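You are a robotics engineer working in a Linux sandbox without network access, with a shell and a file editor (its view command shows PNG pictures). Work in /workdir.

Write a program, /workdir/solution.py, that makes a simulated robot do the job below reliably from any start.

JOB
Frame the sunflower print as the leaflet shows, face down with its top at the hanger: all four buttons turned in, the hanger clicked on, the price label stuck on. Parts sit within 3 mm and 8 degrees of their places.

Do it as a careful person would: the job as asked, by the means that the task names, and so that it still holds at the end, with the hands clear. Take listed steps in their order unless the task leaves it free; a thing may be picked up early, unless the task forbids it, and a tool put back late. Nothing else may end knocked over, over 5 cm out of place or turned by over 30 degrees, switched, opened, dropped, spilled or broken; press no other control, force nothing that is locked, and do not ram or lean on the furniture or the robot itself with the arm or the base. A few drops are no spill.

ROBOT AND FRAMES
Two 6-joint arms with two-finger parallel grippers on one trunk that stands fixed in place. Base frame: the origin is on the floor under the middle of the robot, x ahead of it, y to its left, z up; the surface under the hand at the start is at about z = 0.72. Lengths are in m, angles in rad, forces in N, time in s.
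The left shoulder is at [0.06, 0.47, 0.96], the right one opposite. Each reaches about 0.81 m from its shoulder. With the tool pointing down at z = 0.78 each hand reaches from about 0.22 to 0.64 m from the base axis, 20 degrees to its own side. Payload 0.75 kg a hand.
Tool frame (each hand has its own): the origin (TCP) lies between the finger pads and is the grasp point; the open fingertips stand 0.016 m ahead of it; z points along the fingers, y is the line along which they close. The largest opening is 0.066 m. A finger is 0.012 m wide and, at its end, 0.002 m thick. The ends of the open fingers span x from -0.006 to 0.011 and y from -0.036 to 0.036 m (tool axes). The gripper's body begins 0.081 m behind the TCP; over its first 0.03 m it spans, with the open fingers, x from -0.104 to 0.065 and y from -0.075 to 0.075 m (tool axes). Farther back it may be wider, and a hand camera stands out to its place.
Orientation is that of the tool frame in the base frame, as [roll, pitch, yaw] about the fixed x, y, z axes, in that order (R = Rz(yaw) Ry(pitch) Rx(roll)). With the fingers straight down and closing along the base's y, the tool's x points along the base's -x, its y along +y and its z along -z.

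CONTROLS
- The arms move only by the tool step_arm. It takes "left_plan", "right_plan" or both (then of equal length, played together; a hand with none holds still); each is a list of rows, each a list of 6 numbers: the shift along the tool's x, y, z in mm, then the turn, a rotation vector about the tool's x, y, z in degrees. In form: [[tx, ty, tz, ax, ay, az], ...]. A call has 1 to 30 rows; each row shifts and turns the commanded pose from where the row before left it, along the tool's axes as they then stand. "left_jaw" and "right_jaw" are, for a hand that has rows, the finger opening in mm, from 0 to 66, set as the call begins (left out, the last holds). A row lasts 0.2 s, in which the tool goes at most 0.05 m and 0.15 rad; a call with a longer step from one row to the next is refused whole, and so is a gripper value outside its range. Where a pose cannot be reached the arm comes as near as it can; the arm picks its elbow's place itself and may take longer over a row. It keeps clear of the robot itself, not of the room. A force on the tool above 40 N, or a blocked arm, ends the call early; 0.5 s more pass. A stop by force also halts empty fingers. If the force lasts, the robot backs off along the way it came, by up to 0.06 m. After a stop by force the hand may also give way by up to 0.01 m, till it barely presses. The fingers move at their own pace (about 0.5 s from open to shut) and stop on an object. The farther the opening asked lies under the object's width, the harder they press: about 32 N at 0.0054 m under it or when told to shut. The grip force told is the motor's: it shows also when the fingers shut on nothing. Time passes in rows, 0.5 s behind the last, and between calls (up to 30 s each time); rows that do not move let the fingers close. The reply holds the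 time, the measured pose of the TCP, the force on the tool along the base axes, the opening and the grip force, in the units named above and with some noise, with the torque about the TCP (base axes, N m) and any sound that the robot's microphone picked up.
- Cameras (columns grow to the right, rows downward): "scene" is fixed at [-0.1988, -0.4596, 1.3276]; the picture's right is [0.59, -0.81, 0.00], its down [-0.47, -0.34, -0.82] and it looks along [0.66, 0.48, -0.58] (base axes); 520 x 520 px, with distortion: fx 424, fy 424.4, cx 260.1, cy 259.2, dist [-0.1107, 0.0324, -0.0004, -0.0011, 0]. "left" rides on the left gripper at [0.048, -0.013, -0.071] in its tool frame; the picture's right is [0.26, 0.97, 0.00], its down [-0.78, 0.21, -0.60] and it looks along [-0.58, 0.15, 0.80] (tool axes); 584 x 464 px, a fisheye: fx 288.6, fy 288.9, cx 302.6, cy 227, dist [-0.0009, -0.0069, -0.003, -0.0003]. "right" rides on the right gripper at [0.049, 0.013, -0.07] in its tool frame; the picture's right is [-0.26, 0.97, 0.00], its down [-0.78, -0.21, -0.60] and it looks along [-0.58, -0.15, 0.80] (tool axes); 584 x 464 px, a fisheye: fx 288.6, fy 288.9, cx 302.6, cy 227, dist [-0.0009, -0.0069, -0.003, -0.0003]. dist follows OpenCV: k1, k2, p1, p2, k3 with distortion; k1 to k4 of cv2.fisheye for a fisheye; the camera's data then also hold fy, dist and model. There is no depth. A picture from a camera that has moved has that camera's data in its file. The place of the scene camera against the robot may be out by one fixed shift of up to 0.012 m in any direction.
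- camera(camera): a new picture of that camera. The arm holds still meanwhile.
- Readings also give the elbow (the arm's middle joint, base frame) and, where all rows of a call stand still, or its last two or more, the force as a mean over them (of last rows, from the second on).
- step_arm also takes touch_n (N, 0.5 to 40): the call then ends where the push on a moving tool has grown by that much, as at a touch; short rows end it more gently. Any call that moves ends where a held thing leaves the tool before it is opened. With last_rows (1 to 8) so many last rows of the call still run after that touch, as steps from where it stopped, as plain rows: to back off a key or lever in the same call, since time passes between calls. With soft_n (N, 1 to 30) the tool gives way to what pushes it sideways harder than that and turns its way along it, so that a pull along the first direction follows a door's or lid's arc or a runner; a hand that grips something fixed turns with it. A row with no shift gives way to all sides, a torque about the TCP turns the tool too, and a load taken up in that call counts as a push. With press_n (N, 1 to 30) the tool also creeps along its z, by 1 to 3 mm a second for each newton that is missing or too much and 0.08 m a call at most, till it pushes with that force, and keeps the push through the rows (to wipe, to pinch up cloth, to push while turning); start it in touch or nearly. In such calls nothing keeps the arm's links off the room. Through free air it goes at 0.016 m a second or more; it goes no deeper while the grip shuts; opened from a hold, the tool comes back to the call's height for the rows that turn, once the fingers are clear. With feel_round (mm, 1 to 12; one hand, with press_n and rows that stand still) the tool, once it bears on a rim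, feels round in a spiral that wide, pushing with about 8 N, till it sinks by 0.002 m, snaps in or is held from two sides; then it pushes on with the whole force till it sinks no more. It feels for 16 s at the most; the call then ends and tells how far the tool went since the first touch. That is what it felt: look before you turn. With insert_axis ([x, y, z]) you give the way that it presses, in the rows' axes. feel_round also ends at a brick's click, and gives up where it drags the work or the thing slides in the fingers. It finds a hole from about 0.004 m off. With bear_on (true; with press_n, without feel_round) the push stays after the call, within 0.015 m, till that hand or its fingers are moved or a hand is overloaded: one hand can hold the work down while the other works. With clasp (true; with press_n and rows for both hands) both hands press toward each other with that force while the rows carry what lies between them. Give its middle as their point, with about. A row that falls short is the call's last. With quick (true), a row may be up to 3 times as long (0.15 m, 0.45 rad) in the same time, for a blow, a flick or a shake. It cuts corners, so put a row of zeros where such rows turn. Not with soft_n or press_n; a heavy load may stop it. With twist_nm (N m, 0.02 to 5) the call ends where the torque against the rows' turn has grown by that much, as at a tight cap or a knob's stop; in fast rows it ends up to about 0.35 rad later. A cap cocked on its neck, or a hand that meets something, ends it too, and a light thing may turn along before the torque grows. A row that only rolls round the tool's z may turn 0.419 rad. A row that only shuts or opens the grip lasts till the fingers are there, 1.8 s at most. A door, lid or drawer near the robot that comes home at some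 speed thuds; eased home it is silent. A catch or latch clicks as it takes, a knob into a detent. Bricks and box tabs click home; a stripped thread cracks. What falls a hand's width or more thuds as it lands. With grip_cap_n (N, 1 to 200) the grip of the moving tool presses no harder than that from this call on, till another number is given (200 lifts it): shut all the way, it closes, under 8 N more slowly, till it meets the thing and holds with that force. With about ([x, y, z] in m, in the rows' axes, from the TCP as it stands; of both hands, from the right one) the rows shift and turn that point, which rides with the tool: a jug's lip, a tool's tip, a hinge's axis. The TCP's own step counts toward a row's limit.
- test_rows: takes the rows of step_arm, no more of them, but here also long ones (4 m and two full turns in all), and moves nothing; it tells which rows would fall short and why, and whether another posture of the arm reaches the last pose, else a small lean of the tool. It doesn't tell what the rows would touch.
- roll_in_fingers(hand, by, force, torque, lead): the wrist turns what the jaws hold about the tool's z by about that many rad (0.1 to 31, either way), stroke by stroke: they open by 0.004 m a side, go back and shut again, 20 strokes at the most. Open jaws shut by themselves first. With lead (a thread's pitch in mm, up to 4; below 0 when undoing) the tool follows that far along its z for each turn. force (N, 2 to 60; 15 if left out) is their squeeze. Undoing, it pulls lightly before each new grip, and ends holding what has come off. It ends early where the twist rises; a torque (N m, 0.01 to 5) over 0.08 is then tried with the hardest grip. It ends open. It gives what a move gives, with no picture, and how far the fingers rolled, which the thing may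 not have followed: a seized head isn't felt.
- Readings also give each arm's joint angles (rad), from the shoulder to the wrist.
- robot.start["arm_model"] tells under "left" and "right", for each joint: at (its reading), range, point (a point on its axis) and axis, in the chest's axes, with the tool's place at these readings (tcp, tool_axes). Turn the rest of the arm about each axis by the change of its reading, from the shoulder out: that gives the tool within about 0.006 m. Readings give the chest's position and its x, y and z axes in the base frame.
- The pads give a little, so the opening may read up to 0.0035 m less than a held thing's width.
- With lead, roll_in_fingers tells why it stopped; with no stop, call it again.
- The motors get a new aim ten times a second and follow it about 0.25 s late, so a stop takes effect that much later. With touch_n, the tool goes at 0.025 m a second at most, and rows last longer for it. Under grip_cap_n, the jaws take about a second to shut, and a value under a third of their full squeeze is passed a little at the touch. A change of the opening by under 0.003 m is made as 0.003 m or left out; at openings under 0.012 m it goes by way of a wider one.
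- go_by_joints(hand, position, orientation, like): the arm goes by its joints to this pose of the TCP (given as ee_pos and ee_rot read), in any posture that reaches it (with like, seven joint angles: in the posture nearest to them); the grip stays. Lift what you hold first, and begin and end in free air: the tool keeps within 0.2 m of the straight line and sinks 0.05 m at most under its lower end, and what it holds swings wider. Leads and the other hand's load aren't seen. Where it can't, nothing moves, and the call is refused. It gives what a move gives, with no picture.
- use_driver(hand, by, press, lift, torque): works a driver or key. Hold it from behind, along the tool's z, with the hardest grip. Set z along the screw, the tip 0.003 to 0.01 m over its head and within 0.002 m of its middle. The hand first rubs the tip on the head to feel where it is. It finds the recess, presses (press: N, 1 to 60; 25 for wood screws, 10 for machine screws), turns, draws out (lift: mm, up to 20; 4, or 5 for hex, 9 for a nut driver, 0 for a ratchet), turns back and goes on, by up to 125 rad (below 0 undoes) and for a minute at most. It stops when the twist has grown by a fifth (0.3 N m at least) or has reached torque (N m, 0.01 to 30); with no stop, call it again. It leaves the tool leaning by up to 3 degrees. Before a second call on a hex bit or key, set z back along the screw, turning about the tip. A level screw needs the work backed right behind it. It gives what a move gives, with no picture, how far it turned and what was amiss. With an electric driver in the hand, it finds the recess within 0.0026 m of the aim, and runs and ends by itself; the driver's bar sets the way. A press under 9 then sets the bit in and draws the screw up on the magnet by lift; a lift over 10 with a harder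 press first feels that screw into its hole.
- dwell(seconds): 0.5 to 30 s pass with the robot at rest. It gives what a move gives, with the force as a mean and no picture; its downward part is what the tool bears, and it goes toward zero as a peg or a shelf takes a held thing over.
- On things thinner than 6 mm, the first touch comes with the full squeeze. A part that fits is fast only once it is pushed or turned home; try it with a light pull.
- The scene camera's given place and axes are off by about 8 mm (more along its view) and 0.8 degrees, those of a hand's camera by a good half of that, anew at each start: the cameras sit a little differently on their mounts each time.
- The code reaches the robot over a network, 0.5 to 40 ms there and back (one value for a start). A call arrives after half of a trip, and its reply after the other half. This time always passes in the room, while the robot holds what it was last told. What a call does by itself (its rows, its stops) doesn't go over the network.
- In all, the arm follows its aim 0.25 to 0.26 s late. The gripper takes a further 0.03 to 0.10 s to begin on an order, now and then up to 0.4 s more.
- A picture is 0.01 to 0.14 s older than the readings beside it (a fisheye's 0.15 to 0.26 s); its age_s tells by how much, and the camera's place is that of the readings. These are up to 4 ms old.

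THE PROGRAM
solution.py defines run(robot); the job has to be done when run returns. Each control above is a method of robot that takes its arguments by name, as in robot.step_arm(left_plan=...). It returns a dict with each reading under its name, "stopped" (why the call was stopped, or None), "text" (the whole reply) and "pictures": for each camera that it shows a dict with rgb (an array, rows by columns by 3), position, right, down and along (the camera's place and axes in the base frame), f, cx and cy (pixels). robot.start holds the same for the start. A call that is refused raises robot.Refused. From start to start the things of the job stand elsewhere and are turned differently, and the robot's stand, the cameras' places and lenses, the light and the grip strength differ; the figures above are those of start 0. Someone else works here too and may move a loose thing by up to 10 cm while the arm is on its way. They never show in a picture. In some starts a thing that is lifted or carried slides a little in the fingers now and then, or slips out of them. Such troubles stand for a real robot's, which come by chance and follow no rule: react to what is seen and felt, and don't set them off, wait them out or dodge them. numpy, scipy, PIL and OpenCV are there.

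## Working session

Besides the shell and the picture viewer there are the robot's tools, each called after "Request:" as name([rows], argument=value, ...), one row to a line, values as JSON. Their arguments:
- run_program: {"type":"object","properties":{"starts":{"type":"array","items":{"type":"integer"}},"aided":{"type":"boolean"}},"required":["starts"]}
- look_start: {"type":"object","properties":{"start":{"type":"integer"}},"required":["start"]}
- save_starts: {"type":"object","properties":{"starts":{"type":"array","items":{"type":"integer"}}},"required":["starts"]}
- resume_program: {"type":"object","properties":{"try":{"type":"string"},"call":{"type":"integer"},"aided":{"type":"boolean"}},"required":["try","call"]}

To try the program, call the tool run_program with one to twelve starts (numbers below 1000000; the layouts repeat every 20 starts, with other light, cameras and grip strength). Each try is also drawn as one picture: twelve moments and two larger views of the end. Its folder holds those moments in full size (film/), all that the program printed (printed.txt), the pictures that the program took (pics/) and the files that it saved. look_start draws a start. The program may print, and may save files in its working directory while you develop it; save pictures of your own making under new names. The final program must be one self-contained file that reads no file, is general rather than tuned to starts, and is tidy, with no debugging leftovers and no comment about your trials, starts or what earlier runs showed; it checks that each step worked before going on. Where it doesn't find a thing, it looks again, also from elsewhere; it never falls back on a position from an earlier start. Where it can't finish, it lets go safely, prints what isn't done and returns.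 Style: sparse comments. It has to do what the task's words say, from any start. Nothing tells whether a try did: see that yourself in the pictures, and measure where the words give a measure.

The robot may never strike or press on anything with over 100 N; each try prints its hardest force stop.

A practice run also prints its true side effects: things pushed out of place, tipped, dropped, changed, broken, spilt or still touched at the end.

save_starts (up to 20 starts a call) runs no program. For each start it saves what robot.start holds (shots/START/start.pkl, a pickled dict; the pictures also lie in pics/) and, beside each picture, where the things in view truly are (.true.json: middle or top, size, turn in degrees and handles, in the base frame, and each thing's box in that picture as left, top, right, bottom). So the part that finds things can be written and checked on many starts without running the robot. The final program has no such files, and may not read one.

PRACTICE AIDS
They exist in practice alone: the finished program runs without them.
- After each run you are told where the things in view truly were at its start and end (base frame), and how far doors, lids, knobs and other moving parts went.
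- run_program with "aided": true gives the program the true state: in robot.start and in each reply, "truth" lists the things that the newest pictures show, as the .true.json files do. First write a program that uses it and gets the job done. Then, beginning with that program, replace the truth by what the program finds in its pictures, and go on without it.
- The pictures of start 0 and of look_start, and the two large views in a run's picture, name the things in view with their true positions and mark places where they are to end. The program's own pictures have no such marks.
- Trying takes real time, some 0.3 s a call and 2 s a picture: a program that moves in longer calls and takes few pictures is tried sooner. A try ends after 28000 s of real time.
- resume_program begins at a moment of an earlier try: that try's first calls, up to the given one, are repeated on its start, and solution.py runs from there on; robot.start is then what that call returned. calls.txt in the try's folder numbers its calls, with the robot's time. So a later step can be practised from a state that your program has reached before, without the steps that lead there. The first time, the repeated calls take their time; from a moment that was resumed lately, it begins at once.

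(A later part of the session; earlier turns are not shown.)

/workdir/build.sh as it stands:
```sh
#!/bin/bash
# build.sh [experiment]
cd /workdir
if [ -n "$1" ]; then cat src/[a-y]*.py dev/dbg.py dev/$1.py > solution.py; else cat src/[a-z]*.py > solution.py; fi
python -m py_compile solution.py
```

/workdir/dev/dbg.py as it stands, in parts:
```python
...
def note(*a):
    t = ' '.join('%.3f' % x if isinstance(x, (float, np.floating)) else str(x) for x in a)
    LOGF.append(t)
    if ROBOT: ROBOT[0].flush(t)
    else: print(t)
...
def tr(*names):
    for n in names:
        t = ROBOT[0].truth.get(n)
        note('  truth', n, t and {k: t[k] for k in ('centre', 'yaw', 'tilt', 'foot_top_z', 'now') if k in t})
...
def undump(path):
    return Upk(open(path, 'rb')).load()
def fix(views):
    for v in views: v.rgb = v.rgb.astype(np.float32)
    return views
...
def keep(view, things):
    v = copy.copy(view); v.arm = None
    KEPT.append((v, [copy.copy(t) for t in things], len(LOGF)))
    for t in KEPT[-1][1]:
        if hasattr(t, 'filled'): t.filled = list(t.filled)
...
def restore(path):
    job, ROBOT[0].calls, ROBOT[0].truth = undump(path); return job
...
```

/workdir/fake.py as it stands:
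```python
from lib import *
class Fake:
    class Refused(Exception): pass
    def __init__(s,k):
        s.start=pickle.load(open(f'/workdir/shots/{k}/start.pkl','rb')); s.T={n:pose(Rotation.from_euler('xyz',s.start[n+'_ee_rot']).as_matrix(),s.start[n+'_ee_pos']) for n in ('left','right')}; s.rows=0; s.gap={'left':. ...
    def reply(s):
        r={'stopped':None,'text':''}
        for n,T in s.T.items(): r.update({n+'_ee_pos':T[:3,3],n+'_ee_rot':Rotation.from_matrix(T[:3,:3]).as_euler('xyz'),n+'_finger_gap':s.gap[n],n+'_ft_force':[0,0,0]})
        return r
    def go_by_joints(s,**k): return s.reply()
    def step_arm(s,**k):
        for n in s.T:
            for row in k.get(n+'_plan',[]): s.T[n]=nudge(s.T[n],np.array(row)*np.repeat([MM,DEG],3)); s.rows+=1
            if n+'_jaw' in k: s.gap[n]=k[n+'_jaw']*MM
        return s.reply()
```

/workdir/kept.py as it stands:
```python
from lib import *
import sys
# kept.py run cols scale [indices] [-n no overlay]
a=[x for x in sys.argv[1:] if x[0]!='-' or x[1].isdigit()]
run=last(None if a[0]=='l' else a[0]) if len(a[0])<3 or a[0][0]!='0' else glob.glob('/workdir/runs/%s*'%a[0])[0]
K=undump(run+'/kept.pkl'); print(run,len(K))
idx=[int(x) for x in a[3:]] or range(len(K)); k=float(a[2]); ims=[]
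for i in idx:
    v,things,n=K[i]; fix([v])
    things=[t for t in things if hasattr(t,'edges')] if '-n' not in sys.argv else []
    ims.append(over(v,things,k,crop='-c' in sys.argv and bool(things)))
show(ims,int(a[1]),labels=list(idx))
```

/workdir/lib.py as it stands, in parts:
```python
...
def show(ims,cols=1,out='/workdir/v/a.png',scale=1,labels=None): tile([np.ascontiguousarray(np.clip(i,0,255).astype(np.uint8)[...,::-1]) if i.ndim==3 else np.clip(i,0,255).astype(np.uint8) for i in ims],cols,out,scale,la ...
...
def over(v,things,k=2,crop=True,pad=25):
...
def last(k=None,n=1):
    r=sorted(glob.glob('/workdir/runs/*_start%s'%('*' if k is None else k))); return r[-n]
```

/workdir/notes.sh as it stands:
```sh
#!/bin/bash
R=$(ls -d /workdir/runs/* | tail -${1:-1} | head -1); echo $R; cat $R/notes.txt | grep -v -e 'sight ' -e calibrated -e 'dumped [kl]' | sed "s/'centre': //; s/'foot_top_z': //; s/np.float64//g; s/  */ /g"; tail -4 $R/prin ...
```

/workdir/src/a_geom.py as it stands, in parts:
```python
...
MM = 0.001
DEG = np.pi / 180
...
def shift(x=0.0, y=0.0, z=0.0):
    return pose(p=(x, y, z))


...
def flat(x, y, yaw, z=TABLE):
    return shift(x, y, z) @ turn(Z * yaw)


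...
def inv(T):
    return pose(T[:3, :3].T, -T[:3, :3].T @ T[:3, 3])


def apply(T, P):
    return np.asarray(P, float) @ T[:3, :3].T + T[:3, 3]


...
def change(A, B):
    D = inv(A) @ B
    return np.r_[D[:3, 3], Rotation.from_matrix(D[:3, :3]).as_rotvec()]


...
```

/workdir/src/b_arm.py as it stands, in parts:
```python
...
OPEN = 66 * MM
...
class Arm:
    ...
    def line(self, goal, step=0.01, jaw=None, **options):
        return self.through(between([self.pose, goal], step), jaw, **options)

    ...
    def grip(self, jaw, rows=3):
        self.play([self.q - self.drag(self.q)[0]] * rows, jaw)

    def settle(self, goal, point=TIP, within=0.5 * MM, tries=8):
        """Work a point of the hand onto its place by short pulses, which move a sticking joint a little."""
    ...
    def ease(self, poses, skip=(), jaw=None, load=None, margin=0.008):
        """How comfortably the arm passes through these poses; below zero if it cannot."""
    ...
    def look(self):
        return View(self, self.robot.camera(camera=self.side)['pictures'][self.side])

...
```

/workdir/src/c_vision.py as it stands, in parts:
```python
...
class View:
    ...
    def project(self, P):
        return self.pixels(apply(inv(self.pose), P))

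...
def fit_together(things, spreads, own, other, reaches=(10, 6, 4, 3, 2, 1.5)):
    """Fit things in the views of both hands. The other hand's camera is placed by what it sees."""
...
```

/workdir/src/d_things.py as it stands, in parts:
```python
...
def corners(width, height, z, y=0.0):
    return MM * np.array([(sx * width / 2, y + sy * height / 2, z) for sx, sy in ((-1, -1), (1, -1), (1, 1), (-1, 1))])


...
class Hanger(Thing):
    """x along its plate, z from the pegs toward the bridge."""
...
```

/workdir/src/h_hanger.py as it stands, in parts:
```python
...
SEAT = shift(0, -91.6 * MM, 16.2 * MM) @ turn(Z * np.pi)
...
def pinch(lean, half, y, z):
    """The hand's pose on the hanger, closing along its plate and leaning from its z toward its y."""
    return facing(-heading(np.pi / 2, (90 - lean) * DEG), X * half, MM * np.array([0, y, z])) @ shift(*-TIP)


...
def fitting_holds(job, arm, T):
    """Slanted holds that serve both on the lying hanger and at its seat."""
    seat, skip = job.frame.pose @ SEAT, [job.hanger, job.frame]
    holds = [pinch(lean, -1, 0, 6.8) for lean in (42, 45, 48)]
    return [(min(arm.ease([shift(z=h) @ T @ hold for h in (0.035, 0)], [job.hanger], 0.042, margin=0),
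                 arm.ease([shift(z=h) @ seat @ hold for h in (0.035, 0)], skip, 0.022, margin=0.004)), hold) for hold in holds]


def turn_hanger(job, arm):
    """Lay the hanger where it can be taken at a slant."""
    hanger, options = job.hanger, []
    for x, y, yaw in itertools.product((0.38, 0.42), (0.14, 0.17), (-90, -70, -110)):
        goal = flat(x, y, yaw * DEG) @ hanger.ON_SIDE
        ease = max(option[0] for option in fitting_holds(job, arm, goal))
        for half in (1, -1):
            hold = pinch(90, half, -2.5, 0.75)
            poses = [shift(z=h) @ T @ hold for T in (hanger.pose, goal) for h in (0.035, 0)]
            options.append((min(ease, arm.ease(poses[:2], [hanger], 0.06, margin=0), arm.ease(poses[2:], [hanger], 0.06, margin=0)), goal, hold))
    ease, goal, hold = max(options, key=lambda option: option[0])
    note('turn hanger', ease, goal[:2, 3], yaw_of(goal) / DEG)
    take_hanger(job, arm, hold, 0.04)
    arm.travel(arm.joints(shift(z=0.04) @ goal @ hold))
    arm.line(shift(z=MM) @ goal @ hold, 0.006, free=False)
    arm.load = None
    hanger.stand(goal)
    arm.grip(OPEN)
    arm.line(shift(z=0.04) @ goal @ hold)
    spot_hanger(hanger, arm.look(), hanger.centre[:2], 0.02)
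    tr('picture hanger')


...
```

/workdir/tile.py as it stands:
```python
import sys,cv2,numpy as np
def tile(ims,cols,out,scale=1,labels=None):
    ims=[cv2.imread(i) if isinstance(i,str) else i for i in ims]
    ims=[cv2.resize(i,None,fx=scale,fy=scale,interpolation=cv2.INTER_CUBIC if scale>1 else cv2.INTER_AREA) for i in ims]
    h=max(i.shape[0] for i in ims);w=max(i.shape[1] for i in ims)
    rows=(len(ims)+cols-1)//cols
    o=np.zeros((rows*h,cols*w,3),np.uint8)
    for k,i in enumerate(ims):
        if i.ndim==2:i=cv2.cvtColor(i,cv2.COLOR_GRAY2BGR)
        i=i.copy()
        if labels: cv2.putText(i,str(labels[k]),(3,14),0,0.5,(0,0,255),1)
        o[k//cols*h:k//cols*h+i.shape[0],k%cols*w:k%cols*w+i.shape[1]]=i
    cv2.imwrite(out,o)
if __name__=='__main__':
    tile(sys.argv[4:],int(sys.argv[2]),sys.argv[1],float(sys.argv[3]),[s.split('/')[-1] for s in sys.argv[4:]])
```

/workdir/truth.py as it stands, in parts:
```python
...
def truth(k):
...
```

```bash
cd /workdir; cat > t21.py <<'E'
from fake import *
job,_,_=undump('/workdir/runs/026_start15/buttoned.pkl')
job.hanger=Hanger(); arm=job.left
for half,leans in ((1,(48,51,54,57)),(-1,(36,39,42,45))):
  print('half',half,leans)
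  for fx,fy,fyaw in itertools.product((.41,.425,.44,.46),(0,),(-80,-95)):
    seat=flat(fx,fy,fyaw*DEG)@SEAT
    print(fx,fy,fyaw,[round(float(arm.ease([shift(z=h)@seat@pinch(l,half,0,6.8) for h in (0.035,0)],[job.frame],0.022,margin=0.0)),3) for l in leans])
  for x,y in itertools.product((0.36,0.40,0.44),(0.14,0.18)):
    print(x,y,[[round(float(arm.ease([shift(z=h)@flat(x,y,yaw*DEG)@Hanger.ON_SIDE@pinch(l,half,0,6.8) for h in (0.035,0)],[],0.042,margin=0.0)),2) for l in leans] for yaw in (-60,-90,-120,-150)])
E
python t21.py
```

```text
half 1 (48, 51, 54, 57)
0.41 0 -80 [-0.01, -0.013, -0.015, -0.017]
0.41 0 -95 [-0.009, -0.012, -0.015, -0.017]
0.425 0 -80 [0.219, 0.155, -0.002, -0.006]
0.425 0 -95 [0.392, 0.332, -0.002, -0.006]
0.44 0 -80 [0.414, 0.361, 0.198, -0.003]
0.44 0 -95 [0.582, 0.532, 0.371, -0.003]
0.46 0 -80 [0.396, 0.365, 0.269, 0.154]
0.46 0 -95 [0.568, 0.546, 0.451, 0.361]
0.36 0.14 [[0.35, 0.38, 0.4, 0.43], [-0.01, -0.0, 0.33, 0.33], [0.2, 0.12, 0.06, -1.0], [0.17, 0.09, -1.0, -1.0]]
0.36 0.18 [[0.42, 0.45, 0.47, 0.49], [-0.01, -0.0, 0.29, 0.28], [0.24, 0.16, 0.08, -1.0], [0.24, 0.16, 0.09, -1.0]]
0.4 0.14 [[0.32, 0.34, 0.37, 0.39], [0.4, 0.36, 0.33, 0.3], [0.13, 0.06, -1.0, -1.0], [0.14, 0.07, -1.0, -1.0]]
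0.4 0.18 [[0.39, 0.41, 0.44, 0.46], [0.37, 0.32, 0.28, 0.25], [0.17, 0.08, -1.0, -1.0], [0.2, 0.13, 0.07, -1.0]]
0.44 0.14 [[-0.01, -0.0, 0.32, 0.32], [0.36, 0.33, 0.3, 0.29], [0.05, -1.0, -1.0, -1.0], [0.11, 0.06, 0.03, -1.0]]
0.44 0.18 [[0.35, 0.37, 0.39, 0.41], [0.33, 0.29, 0.25, 0.23], [0.09, -1.0, -1.0, -1.0], [0.18, 0.12, 0.08, 0.06]]
half -1 (36, 39, 42, 45)
0.41 0 -80 [-0.022, -0.028, -0.038, -0.044]
0.41 0 -95 [-0.022, -0.028, -0.038, -0.045]
0.425 0 -80 [-0.018, -0.024, -0.026, -0.029]
0.425 0 -95 [-0.018, -0.024, -0.027, -0.03]
0.44 0 -80 [-0.005, -0.009, -0.011, -0.014]
0.44 0 -95 [-0.006, -0.009, -0.012, -0.015]
0.46 0 -80 [0.374, 0.312, 0.256, 0.206]
0.46 0 -95 [0.524, 0.466, 0.413, 0.366]
0.36 0.14 [[0.26, 0.29, 0.32, 0.35], [0.27, 0.33, 0.39, 0.47], [-1.0, -1.0, 0.02, 0.07], [-1.0, -1.0, -1.0, -1.0]]
0.36 0.18 [[0.33, 0.36, 0.39, 0.41], [0.13, 0.19, 0.25, 0.32], [-1.0, -1.0, -1.0, -1.0], [-1.0, -1.0, -1.0, -1.0]]
0.4 0.14 [[-0.01, -0.0, 0.29, 0.31], [0.33, 0.39, 0.43, 0.43], [-1.0, -1.0, 0.04, 0.1], [-1.0, 0.03, 0.07, 0.14]]
0.4 0.18 [[0.3, 0.33, 0.36, 0.38], [0.19, 0.25, 0.31, 0.39], [-1.0, -1.0, -1.0, -1.0], [-1.0, -1.0, 0.05, 0.11]]
0.44 0.14 [[-0.01, -0.01, -0.01, -0.01], [0.36, 0.38, 0.4, 0.39], [-1.0, -1.0, 0.05, 0.11], [0.09, 0.15, 0.22, 0.17]]
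0.44 0.18 [[0.27, 0.3, 0.32, 0.34], [0.25, 0.32, 0.4, 0.36], [-1.0, -1.0, -1.0, -1.0], [0.07, 0.12, 0.19, 0.23]]
```

```bash
cd /workdir; sed -i 's/holds = \[pinch(lean, -1, 0, 6.8) for lean in (42, 45, 48)\]/holds = [pinch(lean, 1, 0, 6.8) for lean in (48, 51, 54)]/; s/itertools.product((0.38, 0.42), (0.14, 0.17), (-90, -70, -110))/itertools.product((0.38, 0.41), (0.15, 0.17), (-90, -75))/' src/h_hanger.py; ./build.sh s11
```

```text
(no output)
```

Request:
resume_program(try="026_start15", call=322, aided=true)

```text
start 15: the program crashed; ended at 835 s after 64 calls; force stops 0; side effects: framing hanger is still touched; picture: runs/030_start15/film.png
truly, at the start (base frame, m): picture frame middle [0.494, 0.07, 0.728], turned -51.0 degrees; glass pane middle [0.469, 0.365, 0.802], turned -91.0 degrees; window mat middle [0.546, -0.289, 0.802], turned -70.0 degrees; sunflower print middle [0.574, 0.339, 0.802], turned -86.0 degrees; backing board middle [0.68, -0.171, 0.802], turned -59.0 degrees; price label middle [0.326, -0.27, 0.795], turned -111.0 degrees; picture hanger middle [0.322, 0.352, 0.725], turned 114.0 degrees; label feeder middle [0.368, -0.286, 0.757], turned -111.0 degrees; top turn button middle [0.46, -0.024, 0.741], turned to 0.0 degrees (shut 0.0, open 90.0); left turn button middle [0.458, 0.119, 0.741], turned to 0.0 degrees (shut 0.0, open 90.0); hanger block middle [0.39, 0.34, 0.729], turned -90.0 degrees; sheet holder middle [0.544, -0.29, 0.731], turned -70.0 degrees; bottom turn button middle [0.549, 0.14, 0.741], turned to 0.0 degrees (shut 0.0, open 90.0); right turn button middle [0.531, 0.022, 0.741], turned to 0.0 degrees (shut 0.0, open 90.0); sheet holder middle [0.47, 0.365, 0.731], turned -91.0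 degrees; sheet holder middle [0.576, 0.339, 0.731], turned -86.0 degrees
truly, at the end (base frame, m): picture frame middle [0.426, -0.011, 0.728], turned -81.0 degrees; backing board middle [0.426, -0.011, 0.733], turned -81.0 degrees; price label middle [0.326, -0.27, 0.795], turned -111.0 degrees; picture hanger middle [0.288, -0.037, 0.828], turned 97.0 degrees; top turn button middle [0.358, -0.065, 0.741], turned to 88.6 degrees (shut 0.0, open 90.0); right turn button middle [0.424, -0.063, 0.741], turned to 84.4 degrees (shut 0.0, open 90.0); left turn button middle [0.429, 0.041, 0.741], turned to 86.3 degrees (shut 0.0, open 90.0); bottom turn button middle [0.5, 0.012, 0.741], turned to 86.4 degrees (shut 0.0, open 90.0); label feeder middle [0.368, -0.286, 0.757], turned -111.0 degrees; sheet holder middle [0.544, -0.29, 0.731], turned -70.0 degrees; sheet holder middle [0.663, -0.181, 0.731], turned -88.0 degrees; hanger block middle [0.39, 0.34, 0.729], turned -90.0 degrees; sheet holder middle [0.468, 0.365, 0.731], turned -89.0 degrees
truly, parts that move: top turn button turns from 0 (shut) to 90 (open) degrees: 0 at the start, 0 to 88.6 on the way, 88.6 at the end; left turn button turns from 0 (shut) to 90 (open) degrees: 0 at the start, 0 to 86.3 on the way, 86.3 at the end; bottom turn button turns from 0 (shut) to 90 (open) degrees: 0 at the start, 0 to 86.4 on the way, 86.4 at the end; right turn button turns from 0 (shut) to 90 (open) degrees: 0 at the start, 0 to 84.4 on the way, 84.4 at the end
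Traceback (most recent call last):
  File "solution.py", line 1545, in run
    try: body(robot)
         ~~~~^^^^^^^
  File "solution.py", line 1556, in run
    fit_hanger(job)
    ~~~~~~~~~~^^^^^
  File "solution.py", line 1456, in fit_hanger
    arm.line(hand(height), 0.002, free=False)
    ~~~~~~~~^^^^^^^^^^^^^^^^^^^^^^^^^^^^^^^^^
  File "solution.py", line 308, in line
    return self.through(between([self.pose, goal], step), jaw, **options)
           ~~~~~~~~~~~~^^^^^^^^^^^^^^^^^^^^^^^^^^^^^^^^^^^^^^^^^^^^^^^^^^
  File "solution.py", line 313, in through
    raise Trouble('the %s arm cannot follow that line' % self.side)
<run_path>.Trouble: the left arm cannot follow that line
```

```bash
cd /workdir; ./notes.sh
```

```text
/workdir/runs/030_start15
[324 738s] search hanger 0.319 [0.325 0.3525]
[326 743s] hanger 0.773 [(0.94), (0.57)] [0.3212 0.3536 0.7237] 114.393
[326 743s] turn hanger 0.135 [0.38 0.15] -90.000
[328 747s] hanger 0.814 [(0.93), (0.59)] [0.3201 0.3536 0.7246] 114.476
[328 747s] truth picture hanger {[0.322, 0.352, 0.725], 'yaw': 114.0, 'tilt': 90, [0.72, 0.73]}
[329 749s] settle 0.663
[334 754s] settle 0.285
[336 756s] gap 38.800
[343 775s] hanger 0.749 [(0.9), (0.53)] [0.3776 0.1497 0.7233] -89.336
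[343 775s] truth picture hanger {[0.381, 0.149, 0.725], 'yaw': -90.0, 'tilt': 90, [0.72, 0.73]}
[343 775s] hold -0.000
[345 780s] hanger 0.603 [(0.83), (0.66)] [0.3784 0.15 0.7271] -88.962
[345 780s] truth picture hanger {[0.381, 0.149, 0.725], 'yaw': -90.0, 'tilt': 90, [0.72, 0.73]}
[352 788s] settle 0.208
[355 791s] settle 0.586
[357 792s] gap 21.100
[362 814s] dumped hover
[364 814s] watch [0.91 0.85] [ -0. 0.4 -0.3 -188.8 -7.7 -12.2] to seat [ 1.7 -0.4 37.1 -174.8 -5.8 -12.1] frame [433.6 -5.6 719.9] -80.775
[364 814s] truth picture hanger {[0.344, -0.019, 0.774], 'yaw': 99.0, 'tilt': 1, [0.765, 0.783]}
[364 814s] truth picture frame {[0.436, -0.007, 0.728], 'yaw': -81.0, 'tilt': 0, [0.72, 0.736]}
[369 821s] settle 0.471
[371 821s] watch [0.89 0.71] [ 0.7 1.9 -1.5 397.1 -1.9 13.9] to seat [ 0.9 2. 12.2 398.7 -1.1 18.2] frame [433.8 -5.6 719.9] -80.804
[371 821s] truth picture hanger {[0.344, -0.021, 0.751], 'yaw': 100.0, 'tilt': 11, [0.741, 0.761]}
[371 821s] truth picture frame {[0.436, -0.007, 0.728], 'yaw': -81.0, 'tilt': 0, [0.72, 0.736]}
[380 833s] settle 104.366
[382 833s] watch [0.59 0.85] [ 0. 0.6 0. 25.3 19. 0.6] to seat [ -8.3 66.9 81.8 1456.9 -86.6 14.2] frame [427.1 -2.6 709.9] -80.408
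[382 833s] truth picture hanger {[0.278, -0.039, 0.807], 'yaw': 97.0, 'tilt': 69, [0.798, 0.817]}
[382 833s] truth picture frame {[0.426, -0.011, 0.728], 'yaw': -81.0, 'tilt': 0, [0.72, 0.736]}
[383 834s] SHORT out of reach, approached as far as the arm can: row 2 (row 2: joint 2 at its end (1 is at the shoulder); short by 0.006 m and 0.017 rad)
right_ee_pos:
[384 835s] _pos: [0.4013, -0.0965, 0.8522]
right_ee_rot: [-2.805, 0.761, -0.752]
right_ft_force: [0.6, 0.2, -0.2]
right_wrist_torque: [-0.02, -0.02, 0.01]
right_finger_gap: 0.0659
right_grip_force: 0.0
right_joint angles: [0.545, 0.607, 0.0, 1.623, 1.005, 1.011, -2.32]
right_elbow: [0.2479, -0.356, 1.1719]
chest position: [-0.0, -0.0001, 0.9602]
chest axes: [[1.0, 0.0, 0.0], [0.0, 1.0, 0.0], [0.0, 0.0, 1.0]]
[386 835s] watch [0.88 0.71] [ 0.3 -0.3 -0.2 3.4 10.6 1.6] to seat [ -7.6 48.8 100.6 1594.2 -79.6 32. ] frame [420.4 -8.5 713.2] -80.717
[386 835s] truth picture hanger {[0.288, -0.037, 0.828], 'yaw': 97.0, 'tilt': 76, [0.82, 0.836]}
[386 835s] truth picture frame {[0.426, -0.011, 0.728], 'yaw': -81.0, 'tilt': 0, [0.72, 0.736]}
           ~~~~~~~~~~~~^^^^^^^^^^^^^^^^^^^^^^^^^^^^^^^^^^^^^^^^^^^^^^^^^^
  File "solution.py", line 313, in through
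    raise Trouble('the %s arm cannot follow that line' % self.side)
<run_path>.Trouble: the left arm cannot follow that line
```

```bash
cd /workdir; python kept.py 030 3 1 3 5 6 7 8 9; cp v/a.png v/b.png; cat > t22.py <<'E'
from lib import *
import sys
K=undump(glob.glob('/workdir/runs/%s*'%sys.argv[1])[0]+'/kept.pkl'); ims=[]
for i in map(int,sys.argv[3:]):
    v,th,_=K[i]; fix([v]); h=th[-1]
    k=float(sys.argv[2]); im=over(v,th,k,crop=False)
    U=v.project(apply(h.pose,corners(60,24,5))); c=U.mean(0); r=max(np.ptp(U,axis=0).max()*0.6,50)
    a=np.maximum((c-r)*k,0).astype(int); b=((c+r)*k).astype(int); ims.append(im[a[1]:b[1],a[0]:b[0]])
show(ims,3,labels=sys.argv[3:])
E
python t22.py 030 3 6 7 8 9
```

```text
/workdir/runs/030_start15 14
```

View /workdir/v/b.png

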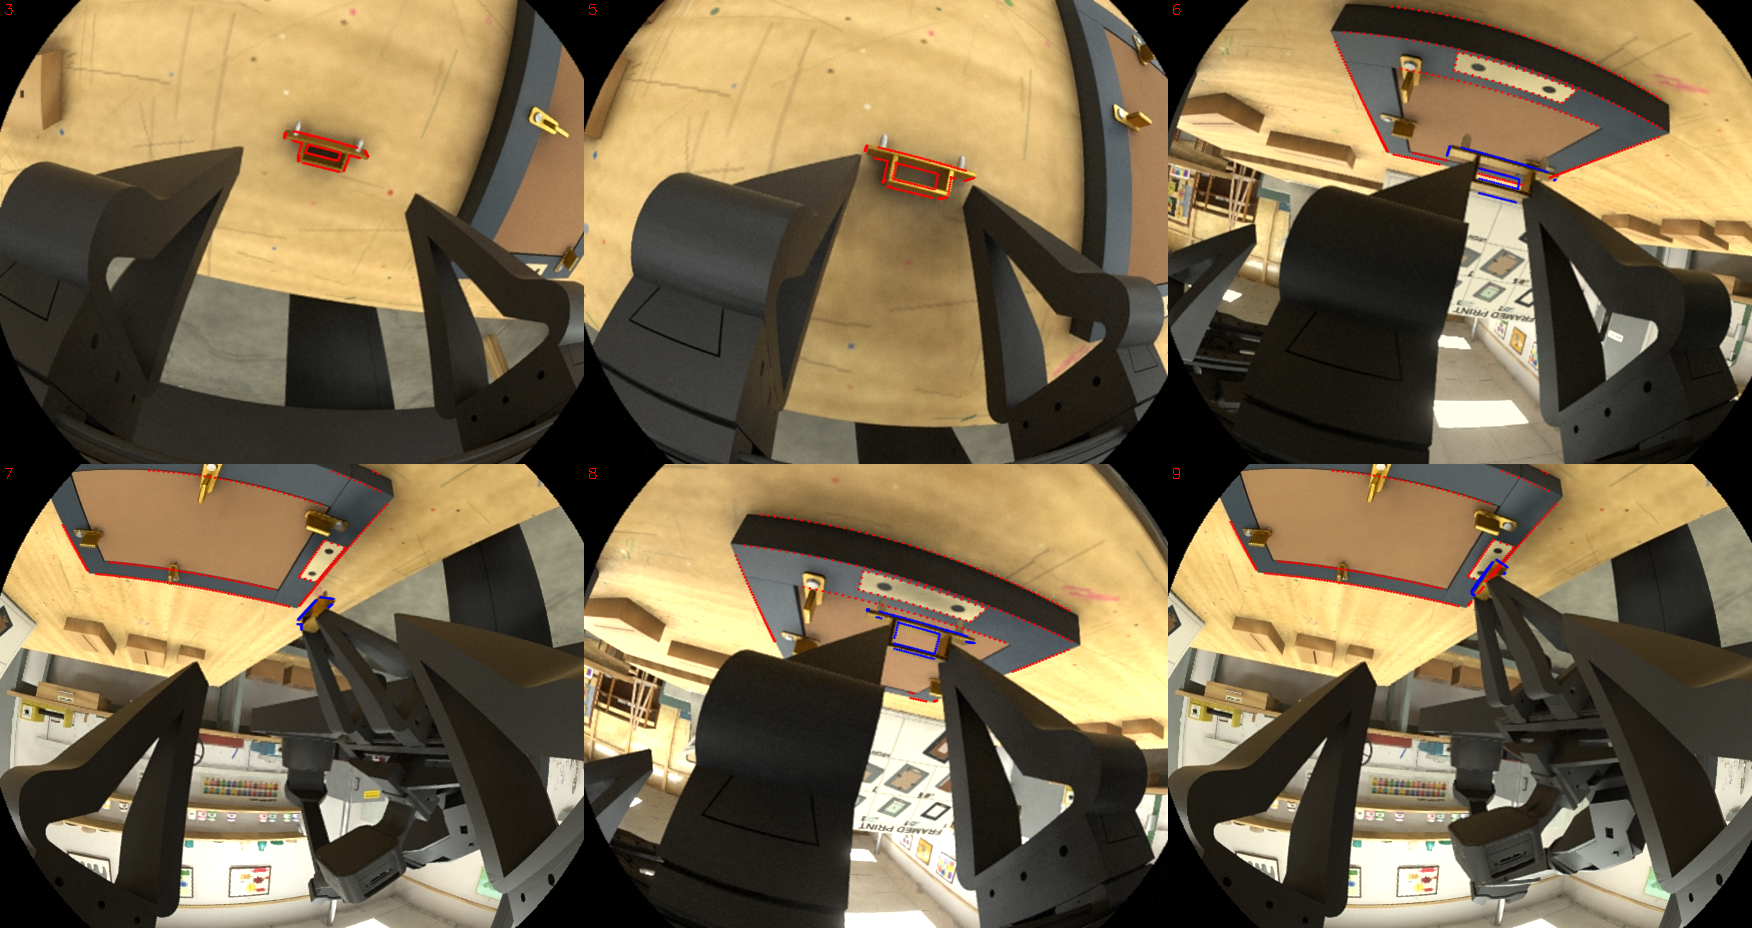

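View /workdir/v/a.png

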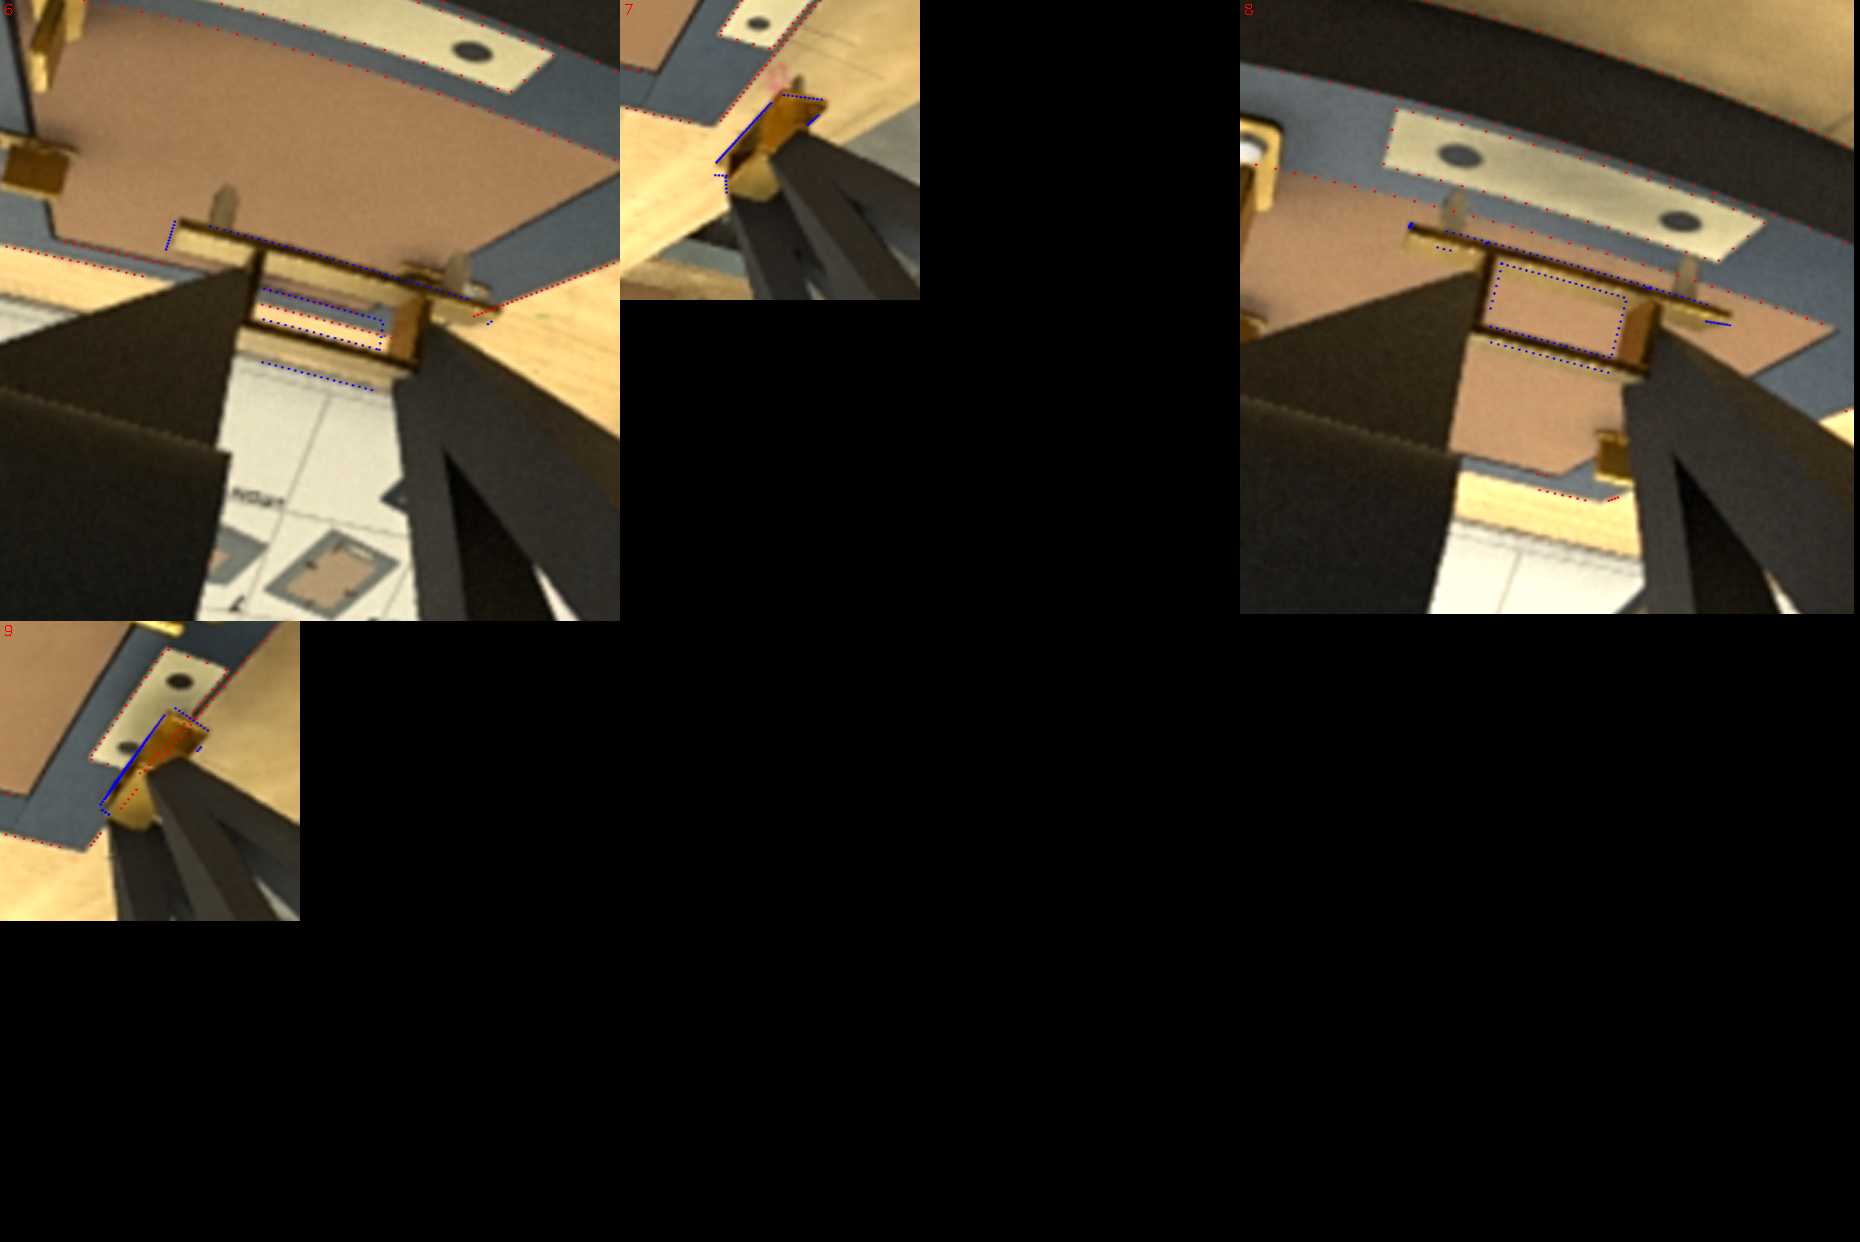

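```bash
cd /workdir; cat > dev/s12.py <<'E'
@experiment
def run(robot):
    job = restore('/workdir/runs/030_start15/hover.pkl')
    frame, hanger, arm, other = job.frame, job.hanger, job.left, job.right
    def hand(height): return frame.pose @ SEAT @ shift(z=height * MM) @ inv(arm.load[1])
    def watch():
        own, oth = arm.look(), other.look()
        sh = fit_together([frame], [np.repeat([5 * MM, 0.02], 3)], own, oth)
        hanger.pose = arm.pose @ arm.load[1]
        keep(own, [frame, hanger]); keep(oth, [frame, hanger])
        h, f = robot.truth['picture hanger'], robot.truth['picture frame']
        note(np.round(sh, 2), 'to seat', (change(frame.pose @ SEAT, hanger.pose) / MM).round(1), 'true', apply(inv(flat(*f['centre'][:2], f['yaw'] * DEG) @ SEAT), h['centre']) / MM, h['yaw'], h['tilt'], h['foot_top_z'], f['centre'], f['yaw'], arm.force)
    watch()
    for height in (14, 8.5):
        arm.line(hand(height), 0.004)
        note('settle', arm.settle(hand(height), apply(arm.load[1], -6 * MM * Z)) / MM)
        watch()
    for height in (3, 0, -4, -8, -12):
        arm.line(hand(height), 0.002, free=False)
        note([k for k in robot.last if k[:4] not in ('left', 'righ', 'ches')], robot.last['text'][:100].replace('\n', '|'))
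        watch()
    arm.line(hand(0), free=False)
    arm.load = None
    arm.grip(0.045)
    arm.line(shift(z=0.04) @ arm.pose)
    arm.grip(OPEN)
    keep(arm.look(), [frame, hanger]); keep(other.look(), [frame, hanger]); tr('picture hanger', 'picture frame')
E
./build.sh s12
```

```text
(no output)
```

Request:
resume_program(try="030_start15", call=362, aided=true)

```text
start 15: the program crashed; ended at 827 s after 17 calls; force stops 0; side effects: framing hanger is still touched; picture: runs/031_start15/film.png
truly, at the start (base frame, m): picture frame middle [0.494, 0.07, 0.728], turned -51.0 degrees; glass pane middle [0.469, 0.365, 0.802], turned -91.0 degrees; window mat middle [0.546, -0.289, 0.802], turned -70.0 degrees; sunflower print middle [0.574, 0.339, 0.802], turned -86.0 degrees; backing board middle [0.68, -0.171, 0.802], turned -59.0 degrees; price label middle [0.326, -0.27, 0.795], turned -111.0 degrees; picture hanger middle [0.322, 0.352, 0.725], turned 114.0 degrees; label feeder middle [0.368, -0.286, 0.757], turned -111.0 degrees; top turn button middle [0.46, -0.024, 0.741], turned to 0.0 degrees (shut 0.0, open 90.0); left turn button middle [0.458, 0.119, 0.741], turned to 0.0 degrees (shut 0.0, open 90.0); hanger block middle [0.39, 0.34, 0.729], turned -90.0 degrees; sheet holder middle [0.544, -0.29, 0.731], turned -70.0 degrees; bottom turn button middle [0.549, 0.14, 0.741], turned to 0.0 degrees (shut 0.0, open 90.0); right turn button middle [0.531, 0.022, 0.741], turned to 0.0 degrees (shut 0.0, open 90.0); sheet holder middle [0.47, 0.365, 0.731], turned -91.0 degrees; sheet holder middle [0.576, 0.339, 0.731], turned -86.0 degrees
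truly, at the end (base frame, m): picture frame middle [0.436, -0.007, 0.728], turned -81.0 degrees; backing board middle [0.436, -0.006, 0.733], turned -81.0 degrees; price label middle [0.326, -0.27, 0.795], turned -111.0 degrees; picture hanger middle [0.344, -0.022, 0.745], turned 99.0 degrees; top turn button middle [0.367, -0.061, 0.741], turned to 88.6 degrees (shut 0.0, open 90.0); right turn button middle [0.433, -0.059, 0.741], turned to 84.4 degrees (shut 0.0, open 90.0); left turn button middle [0.439, 0.045, 0.741], turned to 86.3 degrees (shut 0.0, open 90.0); bottom turn button middle [0.509, 0.015, 0.741], turned to 86.4 degrees (shut 0.0, open 90.0); label feeder middle [0.368, -0.286, 0.757], turned -111.0 degrees; sheet holder middle [0.544, -0.29, 0.731], turned -70.0 degrees; sheet holder middle [0.663, -0.181, 0.731], turned -88.0 degrees; hanger block middle [0.39, 0.34, 0.729], turned -90.0 degrees; sheet holder middle [0.468, 0.365, 0.731], turned -89.0 degrees; sheet holder middle [0.576, 0.339, 0.731], turned -86.0 degrees
truly, parts that move: top turn button turns from 0 (shut) to 90 (open) degrees: 0 at the start, 0 to 88.6 on the way, 88.6 at the end; left turn button turns from 0 (shut) to 90 (open) degrees: 0 at the start, 0 to 86.3 on the way, 86.3 at the end; bottom turn button turns from 0 (shut) to 90 (open) degrees: 0 at the start, 0 to 86.4 on the way, 86.4 at the end; right turn button turns from 0 (shut) to 90 (open) degrees: 0 at the start, 0 to 84.4 on the way, 84.4 at the end
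Traceback (most recent call last):
  File "solution.py", line 1545, in run
    try: body(robot)
         ~~~~^^^^^^^
  File "solution.py", line 1567, in run
    note('settle', arm.settle(hand(height), apply(arm.load[1], -6 * MM * Z)) / MM)
                   ~~~~~~~~~~^^^^^^^^^^^^^^^^^^^^^^^^^^^^^^^^^^^^^^^^^^^^^^^
  File "solution.py", line 334, in settle
    self.play([q - sag + pulse, q - sag + step])
    ~~~~~~~~~^^^^^^^^^^^^^^^^^^^^^^^^^^^^^^^^^^^
  File "solution.py", line 1528, in play
    q0 = self.q; r = _play(self, aims, jaw, **o)
                     ~~~~~^^^^^^^^^^^^^^^^^^^^^^
  File "solution.py", line 283, in play
    self.sync()
    ~~~~~~~~~^^
  File "solution.py", line 258, in sync
    self.hear(self.robot.go_by_joints(hand=self.side, position=T[:3, 3].tolist(),
              ~~~~~~~~~~~~~~~~~~~~~~~^^^^^^^^^^^^^^^^^^^^^^^^^^^^^^^^^^^^^^^^^^^^
  File "solution.py", line 1493, in g
    r = f(*a, **k); s.calls += 1; s.take(r)
Refused: it found no way there; nothing moved
```

```bash
cd /workdir; ./notes.sh; python t22.py 031 3 4 5 6 7 14 15
```

```text
/workdir/runs/031_start15
[364 814s] [0.91] to seat [ 1.6 -0.7 37.6 14. 2.1 -0.2] true [ 2.5397 1.1445 37.8 ] 99.000 1 [0.765, 0.783] [0.436, -0.007, 0.728] -81.000 [ 0.5 -1.8 -0.6]
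[373 824s] settle 0.679
[375 824s] [0.83] to seat [-0.5 0.4 14.5 -3.5 -0.7 -1.6] true [ 0.5643 1.4574 14.8 ] 99.000 0 [0.742, 0.76] [0.436, -0.007, 0.728] -81.000 [-0.1 1.8 -1. ]
[378 827s] SHORT out of reach, approached as far as the arm can: row 1 (row 1: the arm would meet the robot's body; short by 0.005 m and 0.0 rad)
right_ee_pos: [0.4011
           ~~~~~~~~~~~~^^
Refused: it found no way there; nothing movedTraceback (most recent call last):
  File "/workdir/t22.py", line 5, in <module>
    v,th,_=K[i]; fix([v]); h=th[-1]
           ~^^^
IndexError: list index out of range
```

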